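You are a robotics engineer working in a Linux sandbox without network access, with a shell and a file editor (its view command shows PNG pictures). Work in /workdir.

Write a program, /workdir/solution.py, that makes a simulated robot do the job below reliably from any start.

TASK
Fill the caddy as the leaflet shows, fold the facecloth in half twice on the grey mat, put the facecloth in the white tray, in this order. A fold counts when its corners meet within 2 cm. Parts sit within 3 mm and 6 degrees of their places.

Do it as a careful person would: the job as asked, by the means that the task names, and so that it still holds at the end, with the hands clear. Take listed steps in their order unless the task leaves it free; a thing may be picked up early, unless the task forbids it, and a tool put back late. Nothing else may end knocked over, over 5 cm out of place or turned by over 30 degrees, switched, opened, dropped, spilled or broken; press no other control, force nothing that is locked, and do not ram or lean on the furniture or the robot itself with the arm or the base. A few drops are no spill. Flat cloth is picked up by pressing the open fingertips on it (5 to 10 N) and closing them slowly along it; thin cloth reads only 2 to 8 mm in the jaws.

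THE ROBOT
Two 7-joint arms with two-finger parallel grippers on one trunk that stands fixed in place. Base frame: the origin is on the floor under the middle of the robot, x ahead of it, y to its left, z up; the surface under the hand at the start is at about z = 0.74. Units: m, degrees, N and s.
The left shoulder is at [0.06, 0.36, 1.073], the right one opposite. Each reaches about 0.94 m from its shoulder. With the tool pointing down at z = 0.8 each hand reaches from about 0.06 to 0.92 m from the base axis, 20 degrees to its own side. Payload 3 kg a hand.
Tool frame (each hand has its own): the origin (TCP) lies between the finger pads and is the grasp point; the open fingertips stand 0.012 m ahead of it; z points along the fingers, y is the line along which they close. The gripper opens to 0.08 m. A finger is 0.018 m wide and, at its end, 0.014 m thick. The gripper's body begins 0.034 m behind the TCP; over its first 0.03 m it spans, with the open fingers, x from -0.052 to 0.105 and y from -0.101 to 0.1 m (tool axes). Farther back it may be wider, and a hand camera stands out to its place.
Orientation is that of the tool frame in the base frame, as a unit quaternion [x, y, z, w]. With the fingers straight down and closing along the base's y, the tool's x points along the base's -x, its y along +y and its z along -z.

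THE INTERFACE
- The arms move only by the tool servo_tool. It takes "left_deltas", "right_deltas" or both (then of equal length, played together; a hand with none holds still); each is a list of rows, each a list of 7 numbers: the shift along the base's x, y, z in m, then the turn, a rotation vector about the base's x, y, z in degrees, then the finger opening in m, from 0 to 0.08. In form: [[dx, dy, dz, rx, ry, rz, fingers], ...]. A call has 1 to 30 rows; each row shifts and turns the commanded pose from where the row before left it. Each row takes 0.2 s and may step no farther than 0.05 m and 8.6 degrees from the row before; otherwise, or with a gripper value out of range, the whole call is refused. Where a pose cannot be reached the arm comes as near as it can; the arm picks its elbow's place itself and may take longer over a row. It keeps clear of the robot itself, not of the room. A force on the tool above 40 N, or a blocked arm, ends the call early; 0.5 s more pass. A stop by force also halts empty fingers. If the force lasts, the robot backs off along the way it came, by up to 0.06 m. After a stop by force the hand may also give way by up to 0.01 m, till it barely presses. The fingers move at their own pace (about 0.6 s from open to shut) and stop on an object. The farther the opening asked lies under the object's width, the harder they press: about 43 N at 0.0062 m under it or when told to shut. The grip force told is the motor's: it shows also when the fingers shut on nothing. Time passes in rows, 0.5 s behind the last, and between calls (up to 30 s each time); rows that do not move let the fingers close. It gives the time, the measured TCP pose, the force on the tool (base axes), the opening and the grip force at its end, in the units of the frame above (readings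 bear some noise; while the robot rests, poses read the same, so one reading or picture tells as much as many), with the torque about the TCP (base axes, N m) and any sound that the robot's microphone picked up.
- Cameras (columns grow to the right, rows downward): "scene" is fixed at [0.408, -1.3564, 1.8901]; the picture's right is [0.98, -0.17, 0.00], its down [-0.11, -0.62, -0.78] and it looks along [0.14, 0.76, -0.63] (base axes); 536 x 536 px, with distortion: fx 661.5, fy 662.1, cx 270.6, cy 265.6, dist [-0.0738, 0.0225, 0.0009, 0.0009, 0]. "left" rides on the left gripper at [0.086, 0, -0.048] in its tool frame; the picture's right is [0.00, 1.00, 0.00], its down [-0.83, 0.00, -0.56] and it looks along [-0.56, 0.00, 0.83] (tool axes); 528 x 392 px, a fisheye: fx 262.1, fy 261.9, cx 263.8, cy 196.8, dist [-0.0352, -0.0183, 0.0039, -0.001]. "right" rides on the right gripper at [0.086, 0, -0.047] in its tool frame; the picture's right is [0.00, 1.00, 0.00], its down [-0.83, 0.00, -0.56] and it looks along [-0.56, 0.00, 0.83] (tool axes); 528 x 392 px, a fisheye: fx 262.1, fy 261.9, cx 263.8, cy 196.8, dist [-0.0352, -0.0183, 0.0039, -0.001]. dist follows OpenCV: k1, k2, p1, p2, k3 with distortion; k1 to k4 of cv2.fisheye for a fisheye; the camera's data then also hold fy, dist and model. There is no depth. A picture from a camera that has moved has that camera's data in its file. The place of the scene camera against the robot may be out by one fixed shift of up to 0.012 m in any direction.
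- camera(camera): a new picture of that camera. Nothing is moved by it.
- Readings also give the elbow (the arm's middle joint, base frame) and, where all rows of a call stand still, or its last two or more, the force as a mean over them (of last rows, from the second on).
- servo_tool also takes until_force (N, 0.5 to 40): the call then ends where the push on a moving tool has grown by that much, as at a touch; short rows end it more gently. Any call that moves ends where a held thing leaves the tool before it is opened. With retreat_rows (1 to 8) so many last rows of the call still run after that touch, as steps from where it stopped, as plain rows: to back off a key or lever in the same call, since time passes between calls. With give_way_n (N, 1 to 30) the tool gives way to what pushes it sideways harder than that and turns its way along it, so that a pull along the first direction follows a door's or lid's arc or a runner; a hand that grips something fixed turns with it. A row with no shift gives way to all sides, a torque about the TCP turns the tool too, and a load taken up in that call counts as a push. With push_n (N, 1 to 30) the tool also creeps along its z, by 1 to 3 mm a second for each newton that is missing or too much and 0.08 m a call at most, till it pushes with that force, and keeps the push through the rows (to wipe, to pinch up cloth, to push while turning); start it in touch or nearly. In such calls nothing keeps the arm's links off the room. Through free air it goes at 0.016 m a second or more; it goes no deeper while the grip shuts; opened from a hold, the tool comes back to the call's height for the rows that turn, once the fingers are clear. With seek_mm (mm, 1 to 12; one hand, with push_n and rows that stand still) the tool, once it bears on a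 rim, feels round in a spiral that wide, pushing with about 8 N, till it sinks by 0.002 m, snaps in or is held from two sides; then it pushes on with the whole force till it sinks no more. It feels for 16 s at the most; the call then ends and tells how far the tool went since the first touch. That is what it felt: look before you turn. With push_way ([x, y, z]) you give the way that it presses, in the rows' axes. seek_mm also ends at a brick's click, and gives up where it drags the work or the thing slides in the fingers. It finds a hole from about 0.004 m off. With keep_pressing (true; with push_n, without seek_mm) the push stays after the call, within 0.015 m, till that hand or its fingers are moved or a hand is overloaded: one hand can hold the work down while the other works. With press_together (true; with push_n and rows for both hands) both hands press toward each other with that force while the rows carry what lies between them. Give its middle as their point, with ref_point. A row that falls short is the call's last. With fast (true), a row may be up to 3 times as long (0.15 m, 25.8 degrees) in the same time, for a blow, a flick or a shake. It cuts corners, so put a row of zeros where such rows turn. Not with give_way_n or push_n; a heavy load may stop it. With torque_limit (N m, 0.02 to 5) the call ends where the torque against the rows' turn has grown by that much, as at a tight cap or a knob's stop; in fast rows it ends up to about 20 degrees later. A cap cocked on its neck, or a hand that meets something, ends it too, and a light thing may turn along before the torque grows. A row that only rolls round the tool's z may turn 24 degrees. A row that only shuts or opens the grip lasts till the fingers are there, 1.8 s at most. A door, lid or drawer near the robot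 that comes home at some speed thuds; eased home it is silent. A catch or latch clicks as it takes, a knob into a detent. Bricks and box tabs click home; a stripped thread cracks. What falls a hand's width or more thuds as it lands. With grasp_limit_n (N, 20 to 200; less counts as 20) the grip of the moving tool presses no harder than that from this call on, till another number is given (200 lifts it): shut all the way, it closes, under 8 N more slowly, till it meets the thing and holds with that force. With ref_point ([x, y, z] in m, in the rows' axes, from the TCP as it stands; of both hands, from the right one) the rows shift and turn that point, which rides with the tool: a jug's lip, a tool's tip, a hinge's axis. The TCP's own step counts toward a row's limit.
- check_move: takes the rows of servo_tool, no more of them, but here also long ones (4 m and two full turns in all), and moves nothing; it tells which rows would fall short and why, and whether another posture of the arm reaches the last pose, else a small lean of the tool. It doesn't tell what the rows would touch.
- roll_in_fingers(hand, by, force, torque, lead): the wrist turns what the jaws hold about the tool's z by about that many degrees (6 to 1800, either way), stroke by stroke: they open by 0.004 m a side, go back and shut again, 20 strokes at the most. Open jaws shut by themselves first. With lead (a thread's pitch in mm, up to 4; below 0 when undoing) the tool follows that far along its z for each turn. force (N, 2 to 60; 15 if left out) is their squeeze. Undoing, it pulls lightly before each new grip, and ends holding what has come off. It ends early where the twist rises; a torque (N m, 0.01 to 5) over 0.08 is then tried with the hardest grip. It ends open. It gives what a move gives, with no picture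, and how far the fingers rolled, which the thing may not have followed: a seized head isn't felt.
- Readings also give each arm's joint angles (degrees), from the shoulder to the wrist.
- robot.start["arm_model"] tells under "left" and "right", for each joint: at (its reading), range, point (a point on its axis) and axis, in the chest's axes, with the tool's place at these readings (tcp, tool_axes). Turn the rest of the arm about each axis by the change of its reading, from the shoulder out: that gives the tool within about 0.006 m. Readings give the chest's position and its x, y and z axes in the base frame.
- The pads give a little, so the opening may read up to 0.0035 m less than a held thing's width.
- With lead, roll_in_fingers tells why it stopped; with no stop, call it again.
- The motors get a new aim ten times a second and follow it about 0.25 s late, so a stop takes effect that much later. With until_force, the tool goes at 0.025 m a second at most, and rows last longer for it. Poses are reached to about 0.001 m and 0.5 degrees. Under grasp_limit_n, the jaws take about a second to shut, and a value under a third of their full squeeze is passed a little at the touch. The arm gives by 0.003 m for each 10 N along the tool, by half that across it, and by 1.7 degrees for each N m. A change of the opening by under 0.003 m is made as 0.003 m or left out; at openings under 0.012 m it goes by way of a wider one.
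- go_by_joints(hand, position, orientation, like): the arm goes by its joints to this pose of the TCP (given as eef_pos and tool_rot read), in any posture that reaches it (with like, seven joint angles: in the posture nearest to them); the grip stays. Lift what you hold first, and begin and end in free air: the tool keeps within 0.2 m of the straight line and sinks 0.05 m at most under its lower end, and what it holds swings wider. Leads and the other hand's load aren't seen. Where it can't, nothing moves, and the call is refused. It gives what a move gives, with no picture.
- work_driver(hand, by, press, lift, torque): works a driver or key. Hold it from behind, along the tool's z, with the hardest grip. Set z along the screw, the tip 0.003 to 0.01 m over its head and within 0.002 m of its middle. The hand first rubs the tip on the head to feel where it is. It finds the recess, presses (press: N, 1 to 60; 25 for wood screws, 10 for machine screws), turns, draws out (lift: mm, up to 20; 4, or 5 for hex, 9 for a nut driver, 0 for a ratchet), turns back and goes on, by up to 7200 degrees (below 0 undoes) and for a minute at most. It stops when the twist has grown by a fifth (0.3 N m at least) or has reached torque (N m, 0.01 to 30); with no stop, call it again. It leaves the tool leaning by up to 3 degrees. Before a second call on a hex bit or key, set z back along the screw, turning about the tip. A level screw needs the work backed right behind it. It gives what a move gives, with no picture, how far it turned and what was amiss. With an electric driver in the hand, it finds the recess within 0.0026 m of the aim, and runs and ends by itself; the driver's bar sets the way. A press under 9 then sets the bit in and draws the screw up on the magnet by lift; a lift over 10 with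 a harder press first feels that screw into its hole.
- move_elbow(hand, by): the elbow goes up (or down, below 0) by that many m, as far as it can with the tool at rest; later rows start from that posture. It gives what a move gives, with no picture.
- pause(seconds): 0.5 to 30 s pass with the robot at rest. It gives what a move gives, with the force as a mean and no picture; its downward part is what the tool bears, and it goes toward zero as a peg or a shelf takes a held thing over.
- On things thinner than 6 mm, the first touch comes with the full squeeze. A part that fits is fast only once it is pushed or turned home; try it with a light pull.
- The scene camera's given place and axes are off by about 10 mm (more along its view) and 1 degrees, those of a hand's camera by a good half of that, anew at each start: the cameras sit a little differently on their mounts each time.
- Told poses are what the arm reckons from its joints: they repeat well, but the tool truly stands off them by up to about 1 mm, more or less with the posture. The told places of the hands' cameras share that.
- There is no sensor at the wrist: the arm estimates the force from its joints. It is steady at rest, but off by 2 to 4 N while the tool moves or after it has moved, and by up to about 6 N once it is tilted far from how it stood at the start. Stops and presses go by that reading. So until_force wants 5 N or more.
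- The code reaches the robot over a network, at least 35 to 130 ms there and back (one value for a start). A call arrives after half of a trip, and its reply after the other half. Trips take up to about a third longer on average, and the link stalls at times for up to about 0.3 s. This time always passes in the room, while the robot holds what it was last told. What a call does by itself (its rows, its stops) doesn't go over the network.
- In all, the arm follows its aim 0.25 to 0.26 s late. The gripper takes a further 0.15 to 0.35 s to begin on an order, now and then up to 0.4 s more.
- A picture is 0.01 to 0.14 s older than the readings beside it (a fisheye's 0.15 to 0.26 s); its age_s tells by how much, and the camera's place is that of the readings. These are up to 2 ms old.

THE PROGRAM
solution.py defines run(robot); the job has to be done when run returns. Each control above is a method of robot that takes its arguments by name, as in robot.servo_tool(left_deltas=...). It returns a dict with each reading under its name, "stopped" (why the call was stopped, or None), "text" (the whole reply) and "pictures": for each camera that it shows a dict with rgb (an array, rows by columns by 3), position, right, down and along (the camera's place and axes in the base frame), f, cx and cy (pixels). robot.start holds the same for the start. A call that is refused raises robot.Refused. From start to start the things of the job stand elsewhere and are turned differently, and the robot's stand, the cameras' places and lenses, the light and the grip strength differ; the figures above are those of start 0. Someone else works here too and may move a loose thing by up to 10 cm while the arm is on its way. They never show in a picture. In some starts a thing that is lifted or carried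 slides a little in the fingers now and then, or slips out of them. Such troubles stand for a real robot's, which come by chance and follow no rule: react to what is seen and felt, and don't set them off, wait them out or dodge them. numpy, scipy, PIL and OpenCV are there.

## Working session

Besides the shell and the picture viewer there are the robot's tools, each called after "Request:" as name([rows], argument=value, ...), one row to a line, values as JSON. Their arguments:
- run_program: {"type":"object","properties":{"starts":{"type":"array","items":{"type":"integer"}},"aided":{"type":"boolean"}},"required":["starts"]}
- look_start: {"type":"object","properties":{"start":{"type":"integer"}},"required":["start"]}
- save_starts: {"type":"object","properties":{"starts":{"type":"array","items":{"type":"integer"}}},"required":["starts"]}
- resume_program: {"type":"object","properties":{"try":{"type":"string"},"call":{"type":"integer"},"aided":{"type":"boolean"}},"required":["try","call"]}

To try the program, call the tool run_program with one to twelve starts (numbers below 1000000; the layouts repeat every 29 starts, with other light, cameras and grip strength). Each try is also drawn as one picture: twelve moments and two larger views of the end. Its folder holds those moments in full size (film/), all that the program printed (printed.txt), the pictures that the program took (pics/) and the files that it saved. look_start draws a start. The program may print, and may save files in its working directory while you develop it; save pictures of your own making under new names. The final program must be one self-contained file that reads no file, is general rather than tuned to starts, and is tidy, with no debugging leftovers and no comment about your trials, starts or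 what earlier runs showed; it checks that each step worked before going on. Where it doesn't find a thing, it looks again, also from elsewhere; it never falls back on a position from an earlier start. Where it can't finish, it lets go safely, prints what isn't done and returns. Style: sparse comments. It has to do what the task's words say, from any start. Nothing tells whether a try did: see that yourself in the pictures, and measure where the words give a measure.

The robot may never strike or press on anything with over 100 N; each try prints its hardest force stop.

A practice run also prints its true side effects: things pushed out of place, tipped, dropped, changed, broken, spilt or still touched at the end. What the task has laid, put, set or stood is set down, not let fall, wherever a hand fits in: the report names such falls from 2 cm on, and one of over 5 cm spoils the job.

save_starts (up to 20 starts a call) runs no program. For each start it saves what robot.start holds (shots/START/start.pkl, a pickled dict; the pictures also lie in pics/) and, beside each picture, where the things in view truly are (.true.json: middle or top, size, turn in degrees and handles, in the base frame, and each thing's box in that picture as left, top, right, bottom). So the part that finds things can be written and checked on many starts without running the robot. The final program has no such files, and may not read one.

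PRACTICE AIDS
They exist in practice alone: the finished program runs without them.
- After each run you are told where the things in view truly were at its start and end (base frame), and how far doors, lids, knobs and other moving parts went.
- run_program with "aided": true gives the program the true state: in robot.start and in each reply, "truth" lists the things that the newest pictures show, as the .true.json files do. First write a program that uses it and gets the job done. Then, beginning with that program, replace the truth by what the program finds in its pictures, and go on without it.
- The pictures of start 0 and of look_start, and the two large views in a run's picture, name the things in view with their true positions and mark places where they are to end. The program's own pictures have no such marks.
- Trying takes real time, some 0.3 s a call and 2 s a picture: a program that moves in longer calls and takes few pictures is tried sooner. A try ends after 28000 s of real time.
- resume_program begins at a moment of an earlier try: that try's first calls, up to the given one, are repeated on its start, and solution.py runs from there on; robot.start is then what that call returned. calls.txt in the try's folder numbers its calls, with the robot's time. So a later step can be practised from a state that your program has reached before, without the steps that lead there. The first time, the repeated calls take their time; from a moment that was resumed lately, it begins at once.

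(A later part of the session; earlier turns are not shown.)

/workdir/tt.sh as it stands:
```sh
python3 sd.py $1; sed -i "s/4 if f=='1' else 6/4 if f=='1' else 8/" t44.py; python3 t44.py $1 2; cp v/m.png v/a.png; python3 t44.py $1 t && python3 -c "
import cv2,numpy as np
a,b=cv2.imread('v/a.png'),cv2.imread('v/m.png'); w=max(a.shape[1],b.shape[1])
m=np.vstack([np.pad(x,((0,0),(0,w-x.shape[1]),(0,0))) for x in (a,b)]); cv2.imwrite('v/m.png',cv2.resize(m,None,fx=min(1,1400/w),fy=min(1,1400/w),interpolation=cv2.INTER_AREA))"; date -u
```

Request:
run_program(starts=[264,266,268,270,277,280,285,286], aided=true)

```text
start 264: the program ran to its end; ended at 223 s after 93 calls; force stops 0; side effects: none; picture: runs/089_start264/film.png
truly, at the start (base frame, m): manicure caddy middle [0.776, 0.211, 0.752], turned -96.0 degrees; hand mist bottle middle [0.568, 0.383, 0.783], turned 156.0 degrees; cotton pad jar middle [0.571, 0.227, 0.765], turned 38.0 degrees; buffer block middle [0.747, 0.382, 0.782], turned 96.0 degrees; hand balm tub middle [0.645, 0.261, 0.766], turned 168.0 degrees; finger bowl middle [0.561, 0.314, 0.757], turned -100.0 degrees; cuticle oil dropper middle [0.657, 0.135, 0.775], turned 173.0 degrees; scrubbing brush middle [0.562, 0.109, 0.752], turned -53.0 degrees; wooden jar lid middle [0.581, -0.396, 0.753], turned -5.0 degrees; facecloth middle [0.739, -0.105, 0.743], its own corners [[0.591, 0.05, 0.743], [0.594, -0.252, 0.743], [0.878, -0.254, 0.743], [0.874, 0.047, 0.744]], 100% lying open; grey mat top [0.695, -0.11, 0.74], turned -90.0 degrees; tray top [0.822, -0.437, 0.744], turned -79.0 degrees; white tray middle [0.822, -0.437, 0.755], turned -79.0 degrees
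truly, at the end (base frame, m): manicure caddy middle [0.776, 0.211, 0.752], turned -96.0 degrees; hand mist bottle middle [0.568, 0.383, 0.783], turned 156.0 degrees; cotton pad jar middle [0.571, 0.227, 0.765], turned 38.0 degrees; buffer block middle [0.747, 0.382, 0.782], turned 96.0 degrees; hand balm tub middle [0.645, 0.261, 0.766], turned 168.0 degrees; finger bowl middle [0.561, 0.314, 0.757], turned -100.0 degrees; cuticle oil dropper middle [0.657, 0.135, 0.775], turned 173.0 degrees; scrubbing brush middle [0.562, 0.109, 0.752], turned -53.0 degrees; wooden jar lid middle [0.581, -0.396, 0.753], turned -5.0 degrees; facecloth middle [0.815, -0.443, 0.756], its own corners [[0.75, -0.525, 0.753], [0.758, -0.519, 0.761], [0.771, -0.518, 0.765], [0.752, -0.519, 0.747]], 28% lying open; grey mat top [0.695, -0.11, 0.74], turned -90.0 degrees; tray top [0.822, -0.437, 0.744], turned -79.0 degrees; white tray middle [0.822, -0.437, 0.755], turned -79.0 degrees

start 266: the program ran to its end; ended at 223 s after 93 calls; force stops 0; side effects: none; picture: runs/089_start266/film.png
truly, at the start (base frame, m): manicure caddy middle [0.818, 0.366, 0.752], turned -85.0 degrees; hand mist bottle middle [0.643, 0.298, 0.783], turned 116.0 degrees; cotton pad jar middle [0.635, 0.431, 0.765], turned -77.0 degrees; buffer block middle [0.594, 0.527, 0.782], turned -106.0 degrees; hand balm tub middle [0.557, 0.369, 0.766], turned -144.0 degrees; finger bowl middle [0.58, 0.612, 0.757], turned 117.0 degrees; cuticle oil dropper middle [0.561, 0.285, 0.775], turned 55.0 degrees; scrubbing brush middle [0.808, 0.573, 0.752], turned -81.0 degrees; wooden jar lid middle [0.584, -0.189, 0.753], turned -175.0 degrees; facecloth middle [0.741, 0.045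, 0.743], its own corners [[0.599, 0.205, 0.743], [0.59, -0.096, 0.743], [0.873, -0.11, 0.743], [0.882, 0.191, 0.744]], 100% lying open; grey mat top [0.695, 0.04, 0.74], turned -90.0 degrees; tray top [0.77, -0.32, 0.744], turned -68.0 degrees
truly, at the end (base frame, m): manicure caddy middle [0.818, 0.366, 0.752], turned -85.0 degrees; hand mist bottle middle [0.643, 0.298, 0.783], turned 116.0 degrees; cotton pad jar middle [0.635, 0.431, 0.765], turned -77.0 degrees; buffer block middle [0.594, 0.527, 0.782], turned -106.0 degrees; hand balm tub middle [0.557, 0.369, 0.766], turned -144.0 degrees; finger bowl middle [0.58, 0.612, 0.757], turned 117.0 degrees; cuticle oil dropper middle [0.561, 0.285, 0.775], turned 55.0 degrees; scrubbing brush middle [0.808, 0.573, 0.752], turned -81.0 degrees; wooden jar lid middle [0.584, -0.189, 0.753], turned -175.0 degrees; facecloth middle [0.78, -0.321, 0.759], its own corners [[0.721, -0.409, 0.747], [0.736, -0.411, 0.752], [0.733, -0.411, 0.758], [0.773, -0.375, 0.747]], 29% lying open; grey mat top [0.695, 0.04, 0.74], turned -90.0 degrees; tray top [0.77, -0.32, 0.744], turned -68.0 degrees; white tray middle [0.77, -0.32, 0.755], turned -68.0 degrees

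start 268: the program ran to its end; ended at 225 s after 94 calls; force stops 0; side effects: none; picture: runs/089_start268/film.png
truly, at the start (base frame, m): manicure caddy middle [0.803, 0.163, 0.752], turned 81.0 degrees; hand mist bottle middle [0.731, 0.386, 0.783], turned -117.0 degrees; cotton pad jar middle [0.666, 0.211, 0.765], turned 91.0 degrees; buffer block middle [0.659, 0.341, 0.782], turned -15.0 degrees; hand balm tub middle [0.634, 0.101, 0.766], turned 119.0 degrees; finger bowl middle [0.569, 0.308, 0.757], turned 112.0 degrees; cuticle oil dropper middle [0.639, 0.275, 0.775], turned -141.0 degrees; scrubbing brush middle [0.569, 0.164, 0.752], turned -78.0 degrees; wooden jar lid middle [0.664, -0.465, 0.753], turned 122.0 degrees; facecloth middle [0.719, -0.202, 0.743], its own corners [[0.572, -0.046, 0.743], [0.573, -0.347, 0.743], [0.856, -0.352, 0.743], [0.856, -0.051, 0.744]], 100% lying open; grey mat top [0.695, -0.16, 0.74], turned -90.0 degrees; tray top [0.84, -0.488, 0.744], turned -106.0 degrees; white tray middle [0.84, -0.488, 0.755], turned -106.0 degrees
truly, at the end (base frame, m): manicure caddy middle [0.803, 0.163, 0.752], turned 81.0 degrees; hand mist bottle middle [0.731, 0.386, 0.783], turned -117.0 degrees; cotton pad jar middle [0.666, 0.211, 0.765], turned 91.0 degrees; buffer block middle [0.659, 0.341, 0.782], turned -15.0 degrees; hand balm tub middle [0.634, 0.101, 0.766], turned 119.0 degrees; finger bowl middle [0.569, 0.308, 0.757], turned 112.0 degrees; cuticle oil dropper middle [0.639, 0.275, 0.775], turned -141.0 degrees; scrubbing brush middle [0.569, 0.164, 0.752], turned -78.0 degrees; wooden jar lid middle [0.664, -0.465, 0.753], turned 122.0 degrees; facecloth middle [0.835, -0.488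, 0.756], its own corners [[0.738, -0.507, 0.752], [0.754, -0.532, 0.756], [0.75, -0.528, 0.762], [0.746, -0.538, 0.747]], 30% lying open; grey mat top [0.695, -0.16, 0.74], turned -90.0 degrees; tray top [0.84, -0.488, 0.744], turned -106.0 degrees; white tray middle [0.84, -0.488, 0.755], turned -106.0 degrees

start 270: the program ran to its end; ended at 215 s after 94 calls; force stops 0; side effects: none; picture: runs/089_start270/film.png
truly, at the start (base frame, m): manicure caddy middle [0.823, 0.326, 0.752], turned 90.0 degrees; hand mist bottle middle [0.581, 0.398, 0.783], turned 177.0 degrees; cotton pad jar middle [0.674, 0.418, 0.765], turned -111.0 degrees; buffer block middle [0.714, 0.274, 0.782], turned 125.0 degrees; hand balm tub middle [0.787, 0.144, 0.766], turned -58.0 degrees; finger bowl middle [0.676, 0.145, 0.757], turned 105.0 degrees; cuticle oil dropper middle [0.591, 0.186, 0.775], turned -161.0 degrees; scrubbing brush middle [0.592, 0.309, 0.752], turned 111.0 degrees; wooden jar lid middle [0.555, -0.436, 0.753], turned -141.0 degrees; facecloth middle [0.734, -0.079, 0.743], its own corners [[0.598, 0.086, 0.743], [0.578, -0.214, 0.743], [0.861, -0.238, 0.743], [0.88, 0.062, 0.744]], 100% lying open; grey mat top [0.695, -0.06, 0.74], turned -90.0 degrees; tray top [0.739, -0.363, 0.744], turned -74.0 degrees; white tray middle [0.739, -0.363, 0.755], turned -74.0 degrees
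truly, at the end (base frame, m): manicure caddy middle [0.823, 0.326, 0.752], turned 90.0 degrees; hand mist bottle middle [0.581, 0.398, 0.783], turned 177.0 degrees; cotton pad jar middle [0.674, 0.418, 0.765], turned -111.0 degrees; buffer block middle [0.714, 0.274, 0.782], turned 125.0 degrees; hand balm tub middle [0.787, 0.144, 0.766], turned -58.0 degrees; finger bowl middle [0.676, 0.145, 0.757], turned 105.0 degrees; cuticle oil dropper middle [0.591, 0.186, 0.775], turned -161.0 degrees; scrubbing brush middle [0.592, 0.309, 0.752], turned 111.0 degrees; wooden jar lid middle [0.555, -0.436, 0.753], turned -141.0 degrees; facecloth middle [0.734, -0.37, 0.756], its own corners [[0.672, -0.457, 0.753], [0.679, -0.452, 0.761], [0.691, -0.45, 0.765], [0.676, -0.448, 0.747]], 27% lying open; grey mat top [0.695, -0.06, 0.74], turned -90.0 degrees; tray top [0.739, -0.363, 0.744], turned -74.0 degrees; white tray middle [0.739, -0.363, 0.755], turned -74.0 degrees

start 277: the program ran to its end; ended at 221 s after 94 calls; force stops 0; side effects: none; picture: runs/089_start277/film.png
truly, at the start (base frame, m): manicure caddy middle [0.752, 0.221, 0.752], turned 92.0 degrees; hand mist bottle middle [0.841, 0.385, 0.783], turned 78.0 degrees; cotton pad jar middle [0.812, 0.491, 0.765], turned -120.0 degrees; buffer block middle [0.749, 0.4, 0.782], turned 4.0 degrees; hand balm tub middle [0.564, 0.354, 0.766], turned 49.0 degrees; finger bowl middle [0.578, 0.503, 0.757], turned -29.0 degrees; cuticle oil dropper middle [0.62, 0.294, 0.775], turned -128.0 degrees; scrubbing brush middle [0.598, 0.151, 0.752], turned 126.0 degrees; wooden jar lid middle [0.593, -0.416, 0.753], turned -78.0 degrees; facecloth middle [0.707, -0.082, 0.743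], its own corners [[0.543, 0.056, 0.743], [0.579, -0.243, 0.743], [0.861, -0.215, 0.743], [0.826, 0.083, 0.744]], 100% lying open; grey mat top [0.695, -0.06, 0.74], turned -90.0 degrees; tray top [0.788, -0.383, 0.744], turned -72.0 degrees; white tray middle [0.788, -0.383, 0.755], turned -72.0 degrees
truly, at the end (base frame, m): manicure caddy middle [0.752, 0.221, 0.752], turned 92.0 degrees; hand mist bottle middle [0.841, 0.385, 0.783], turned 78.0 degrees; cotton pad jar middle [0.812, 0.491, 0.765], turned -120.0 degrees; buffer block middle [0.749, 0.4, 0.782], turned 4.0 degrees; hand balm tub middle [0.564, 0.354, 0.766], turned 49.0 degrees; finger bowl middle [0.578, 0.503, 0.757], turned -29.0 degrees; cuticle oil dropper middle [0.62, 0.294, 0.775], turned -128.0 degrees; scrubbing brush middle [0.598, 0.151, 0.752], turned 126.0 degrees; wooden jar lid middle [0.593, -0.416, 0.753], turned -78.0 degrees; facecloth middle [0.787, -0.386, 0.756], its own corners [[0.718, -0.458, 0.751], [0.739, -0.468, 0.758], [0.737, -0.467, 0.764], [0.74, -0.476, 0.747]], 29% lying open; grey mat top [0.695, -0.06, 0.74], turned -90.0 degrees; tray top [0.788, -0.383, 0.744], turned -72.0 degrees; white tray middle [0.788, -0.383, 0.755], turned -72.0 degrees

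start 280: the program ran to its end; ended at 217 s after 93 calls; force stops 0; side effects: none; picture: runs/089_start280/film.png
truly, at the start (base frame, m): manicure caddy middle [0.801, 0.151, 0.752], turned -94.0 degrees; hand mist bottle middle [0.829, 0.358, 0.783], turned 142.0 degrees; cotton pad jar middle [0.59, 0.208, 0.765], turned -98.0 degrees; buffer block middle [0.675, 0.191, 0.782], turned -67.0 degrees; hand balm tub middle [0.643, 0.285, 0.766], turned -86.0 degrees; finger bowl middle [0.515, 0.296, 0.757], turned 120.0 degrees; cuticle oil dropper middle [0.714, 0.328, 0.775], turned 121.0 degrees; scrubbing brush middle [0.621, 0.051, 0.752], turned -73.0 degrees; wooden jar lid middle [0.615, -0.397, 0.753], turned 50.0 degrees; facecloth middle [0.713, -0.152, 0.743], its own corners [[0.592, 0.024, 0.743], [0.547, -0.273, 0.743], [0.826, -0.321, 0.743], [0.87, -0.023, 0.744]], 100% lying open; grey mat top [0.695, -0.16, 0.74], turned -90.0 degrees; tray top [0.792, -0.474, 0.744], turned -102.0 degrees
truly, at the end (base frame, m): manicure caddy middle [0.801, 0.151, 0.752], turned -94.0 degrees; hand mist bottle middle [0.829, 0.358, 0.783], turned 142.0 degrees; cotton pad jar middle [0.59, 0.208, 0.765], turned -98.0 degrees; buffer block middle [0.675, 0.191, 0.782], turned -67.0 degrees; hand balm tub middle [0.643, 0.285, 0.766], turned -86.0 degrees; finger bowl middle [0.515, 0.296, 0.757], turned 120.0 degrees; cuticle oil dropper middle [0.714, 0.328, 0.775], turned 121.0 degrees; scrubbing brush middle [0.622, 0.051, 0.752], turned -71.0 degrees; wooden jar lid middle [0.615, -0.397, 0.753], turned 50.0 degrees; facecloth middle [0.789, -0.474, 0.756], its own corners [[0.698, -0.507, 0.753], [0.707, -0.497,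 0.761], [0.71, -0.531, 0.754], [0.695, -0.532, 0.747]], 31% lying open; grey mat top [0.695, -0.16, 0.74], turned -90.0 degrees; tray top [0.792, -0.474, 0.744], turned -102.0 degrees; white tray middle [0.792, -0.474, 0.755], turned -102.0 degrees

start 285: the program ran to its end; ended at 230 s after 94 calls; force stops 0; side effects: none; picture: runs/089_start285/film.png
truly, at the start (base frame, m): manicure caddy middle [0.789, 0.262, 0.752], turned -85.0 degrees; hand mist bottle middle [0.596, 0.359, 0.783], turned -112.0 degrees; cotton pad jar middle [0.663, 0.27, 0.765], turned -13.0 degrees; buffer block middle [0.675, 0.187, 0.782], turned -11.0 degrees; hand balm tub middle [0.564, 0.215, 0.766], turned -46.0 degrees; finger bowl middle [0.746, 0.45, 0.757], turned -36.0 degrees; cuticle oil dropper middle [0.542, 0.35, 0.775], turned -130.0 degrees; scrubbing brush middle [0.635, 0.107, 0.752], turned 130.0 degrees; wooden jar lid middle [0.54, -0.427, 0.753], turned -79.0 degrees; facecloth middle [0.716, -0.131, 0.743], its own corners [[0.558, 0.013, 0.743], [0.581, -0.287, 0.743], [0.864, -0.271, 0.743], [0.841, 0.029, 0.744]], 100% lying open; grey mat top [0.695, -0.11, 0.74], turned -90.0 degrees; tray top [0.709, -0.396, 0.744], turned -90.0 degrees; white tray middle [0.709, -0.396, 0.755], turned -90.0 degrees
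truly, at the end (base frame, m): manicure caddy middle [0.789, 0.262, 0.752], turned -85.0 degrees; hand mist bottle middle [0.596, 0.359, 0.783], turned -112.0 degrees; cotton pad jar middle [0.663, 0.27, 0.765], turned -13.0 degrees; buffer block middle [0.675, 0.187, 0.782], turned -11.0 degrees; hand balm tub middle [0.564, 0.215, 0.766], turned -46.0 degrees; finger bowl middle [0.746, 0.45, 0.757], turned -36.0 degrees; cuticle oil dropper middle [0.542, 0.35, 0.775], turned -130.0 degrees; scrubbing brush middle [0.635, 0.107, 0.752], turned 130.0 degrees; wooden jar lid middle [0.54, -0.427, 0.753], turned -79.0 degrees; facecloth middle [0.706, -0.4, 0.756], its own corners [[0.616, -0.444, 0.751], [0.635, -0.462, 0.758], [0.633, -0.46, 0.764], [0.633, -0.471, 0.747]], 29% lying open; grey mat top [0.695, -0.11, 0.74], turned -90.0 degrees; tray top [0.709, -0.396, 0.744], turned -90.0 degrees; white tray middle [0.709, -0.396, 0.755], turned -90.0 degrees

start 286: the program ran to its end; ended at 223 s after 94 calls; force stops 0; side effects: none; picture: runs/089_start286/film.png
truly, at the start (base frame, m): manicure caddy middle [0.776, 0.332, 0.752], turned -97.0 degrees; hand mist bottle middle [0.64, 0.391, 0.783], turned 154.0 degrees; cotton pad jar middle [0.832, 0.083, 0.765], turned 73.0 degrees; buffer block middle [0.632, 0.154, 0.782], turned 178.0 degrees; hand balm tub middle [0.56, 0.09, 0.766], turned -67.0 degrees; finger bowl middle [0.567, 0.406, 0.757], turned 118.0 degrees; cuticle oil dropper middle [0.582, 0.29, 0.775], turned 141.0 degrees; scrubbing brush middle [0.586, 0.219, 0.752], turned -179.0 degrees; wooden jar lid middle [0.539, -0.348, 0.753], turned -177.0 degrees; facecloth middle [0.675, -0.118, 0.743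], its own corners [[0.522, 0.032, 0.743], [0.535, -0.269, 0.743], [0.819, -0.262, 0.743], [0.805, 0.038, 0.744]], 100% lying open; grey mat top [0.695, -0.11, 0.74], turned -90.0 degrees; tray top [0.731, -0.43, 0.744], turned -77.0 degrees; white tray middle [0.731, -0.43, 0.755], turned -77.0 degrees
truly, at the end (base frame, m): manicure caddy middle [0.776, 0.332, 0.752], turned -97.0 degrees; hand mist bottle middle [0.64, 0.391, 0.783], turned 154.0 degrees; cotton pad jar middle [0.832, 0.083, 0.765], turned 73.0 degrees; buffer block middle [0.632, 0.154, 0.782], turned 178.0 degrees; hand balm tub middle [0.56, 0.09, 0.766], turned -67.0 degrees; finger bowl middle [0.567, 0.406, 0.757], turned 118.0 degrees; cuticle oil dropper middle [0.582, 0.29, 0.775], turned 141.0 degrees; scrubbing brush middle [0.586, 0.219, 0.752], turned -179.0 degrees; wooden jar lid middle [0.539, -0.348, 0.753], turned -177.0 degrees; facecloth middle [0.725, -0.435, 0.756], its own corners [[0.655, -0.517, 0.752], [0.67, -0.514, 0.761], [0.682, -0.513, 0.764], [0.661, -0.507, 0.747]], 28% lying open; grey mat top [0.695, -0.11, 0.74], turned -90.0 degrees; tray top [0.731, -0.43, 0.744], turned -77.0 degrees; white tray middle [0.731, -0.43, 0.755], turned -77.0 degrees
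```

```bash
cd /workdir && sh tt.sh 89; grep -h "%% hang" runs/089_*/out.txt | cut -c1-110
```

```text
264 bl:-.006,br:-.005,pl:80 L-9,4 R-2,4 L4,9 R2,2 op4.9 OV(7,-27) =(-8,4)(-6,3)(-7,-6)M10 t71 =(-9,4)(-7,4)(-9,-7)M11 t69 op9.5
    TRAY(-6,-2) =(-6,3)(-1,-6)(-2,-19)M22 t72
266 bl:-.009,br:-.007,pl:80 L21,18 R-4,18 L20,-19 R14,5 op5.3 OV(17,-43) =(20,19)(13,13)(18,19)M28 t76 =(20,17)(12,13)(16,18)M26 t73 op8.8
    TRAY(14,2) =(-12,61)(-20,48)(-19,51)M62 t81
268 bl:-.012,br:-.009,pl:45 L25,17 R-5,17 L19,-24 R16,6 op4.7 OV(15,-37) =(25,18)(5,1)(12,9)M31 t74 =(25,18)(3,0)(8,9)M31 t72 op8.9
    TRAY(-5,0) =(26,18)(8,-5)(11,0)M32 t75
270 bl:-.006,br:-.005,pl:45 L-10,3 R-2,4 L3,10 R2,3 op5.0 OV(7,-29) =(-9,4)(-6,6)(-6,-4)M10 t71 =(-9,4)(-7,5)(-8,-5)M10 t68 op9.0
    TRAY(-3,-4) =(-8,6)(-5,-2)(-5,-14)M20 t73
277 bl:-.009,br:-.007 L22,17 R-5,17 L19,-21 R13,7 op4.8 OV(19,-42) =(23,16)(8,6)(12,12)M28 t74 =(23,17)(7,8)(10,12)M29 t73 op8.4
    TRAY(2,-3) =(22,18)(8,0)(9,1)M28 t75
280 bl:-.012,br:-.009 L21,1 R31,2 L3,-22 R4,-29 op5.0 OV(-28,2) =(23,1)(30,0)(0,-6)M30 t76 =(23,7)(28,7)(-1,-2)M31 t70 op9.9
    TRAY(-1,-4) =(25,4)(37,-1)(5,-14)M37 t75
285 bl:-.009,br:-.005,il:.012,ir:.012,pl:15 L22,17 R-8,18 L19,-23 R15,8 op4.8 OV(16,-37) =(23,18)(6,4)(14,7)M29 t73 =(25,17)(6,3)(10,7)M30 t71 op8.5
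    TRAY(-1,-6) =(24,21)(9,-1)(11,2)M32 t75
286 bl:-.006,br:-.003,il:.012,ir:.012,cy:.01 L-11,3 R-4,4 L2,10 R1,4 op5.5 OV(8,-25) =(-10,4)(-5,6)(-4,-5)M11 t71 =(-9,4)(-7,7)(-6,-5)M12 t67 op9.7
    TRAY(-7,-4) =(-9,8)(-8,-8)(-9,-20)M27 t73
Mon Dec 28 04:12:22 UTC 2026
87.1 %% hang 0 [[-6, 283, -134], [-10, -17, -134], [4, -22, -138], [2, 278, -130]] 5.9 7.6 -0.6 14
87.6 %% hang 0 [[-1, 288, -120], [-7, -13, -136], [3, -30, -136], [13, 269, -149]] 7.0 3.3 -0.2 14
89.0 %% hang 0 [[-13, 288, -119], [-19, -13, -134], [0, -29, -136], [-6, 269, -151]] 4.6 32.8 -0.9 14
83.8 %% hang 0 [[-10, 284, -136], [-10, -17, -135], [-1, -21, -139], [-2, 279, -131]] 6.2 5.5 0.2 14
86.2 %% hang 0 [[-6, 288, -118], [-16, -12, -134], [4, -28, -135], [4, 270, -147]] 6.2 6.2 -0.2 14
86.8 %% hang 0 [[2, 281, -120], [-6, -19, -118], [4, -22, -155], [8, 278, -148]] 4.5 29.0 -0.2 14
87.0 %% hang 0 [[-7, 294, -119], [-12, -7, -137], [-1, -24, -137], [-1, 275, -148]] 4.1 37.8 0.2 14
86.7 %% hang 0 [[-11, 289, -137], [-13, -12, -134], [3, -16, -137], [-3, 284, -132]] 4.7 20.9 -0.7 14
```

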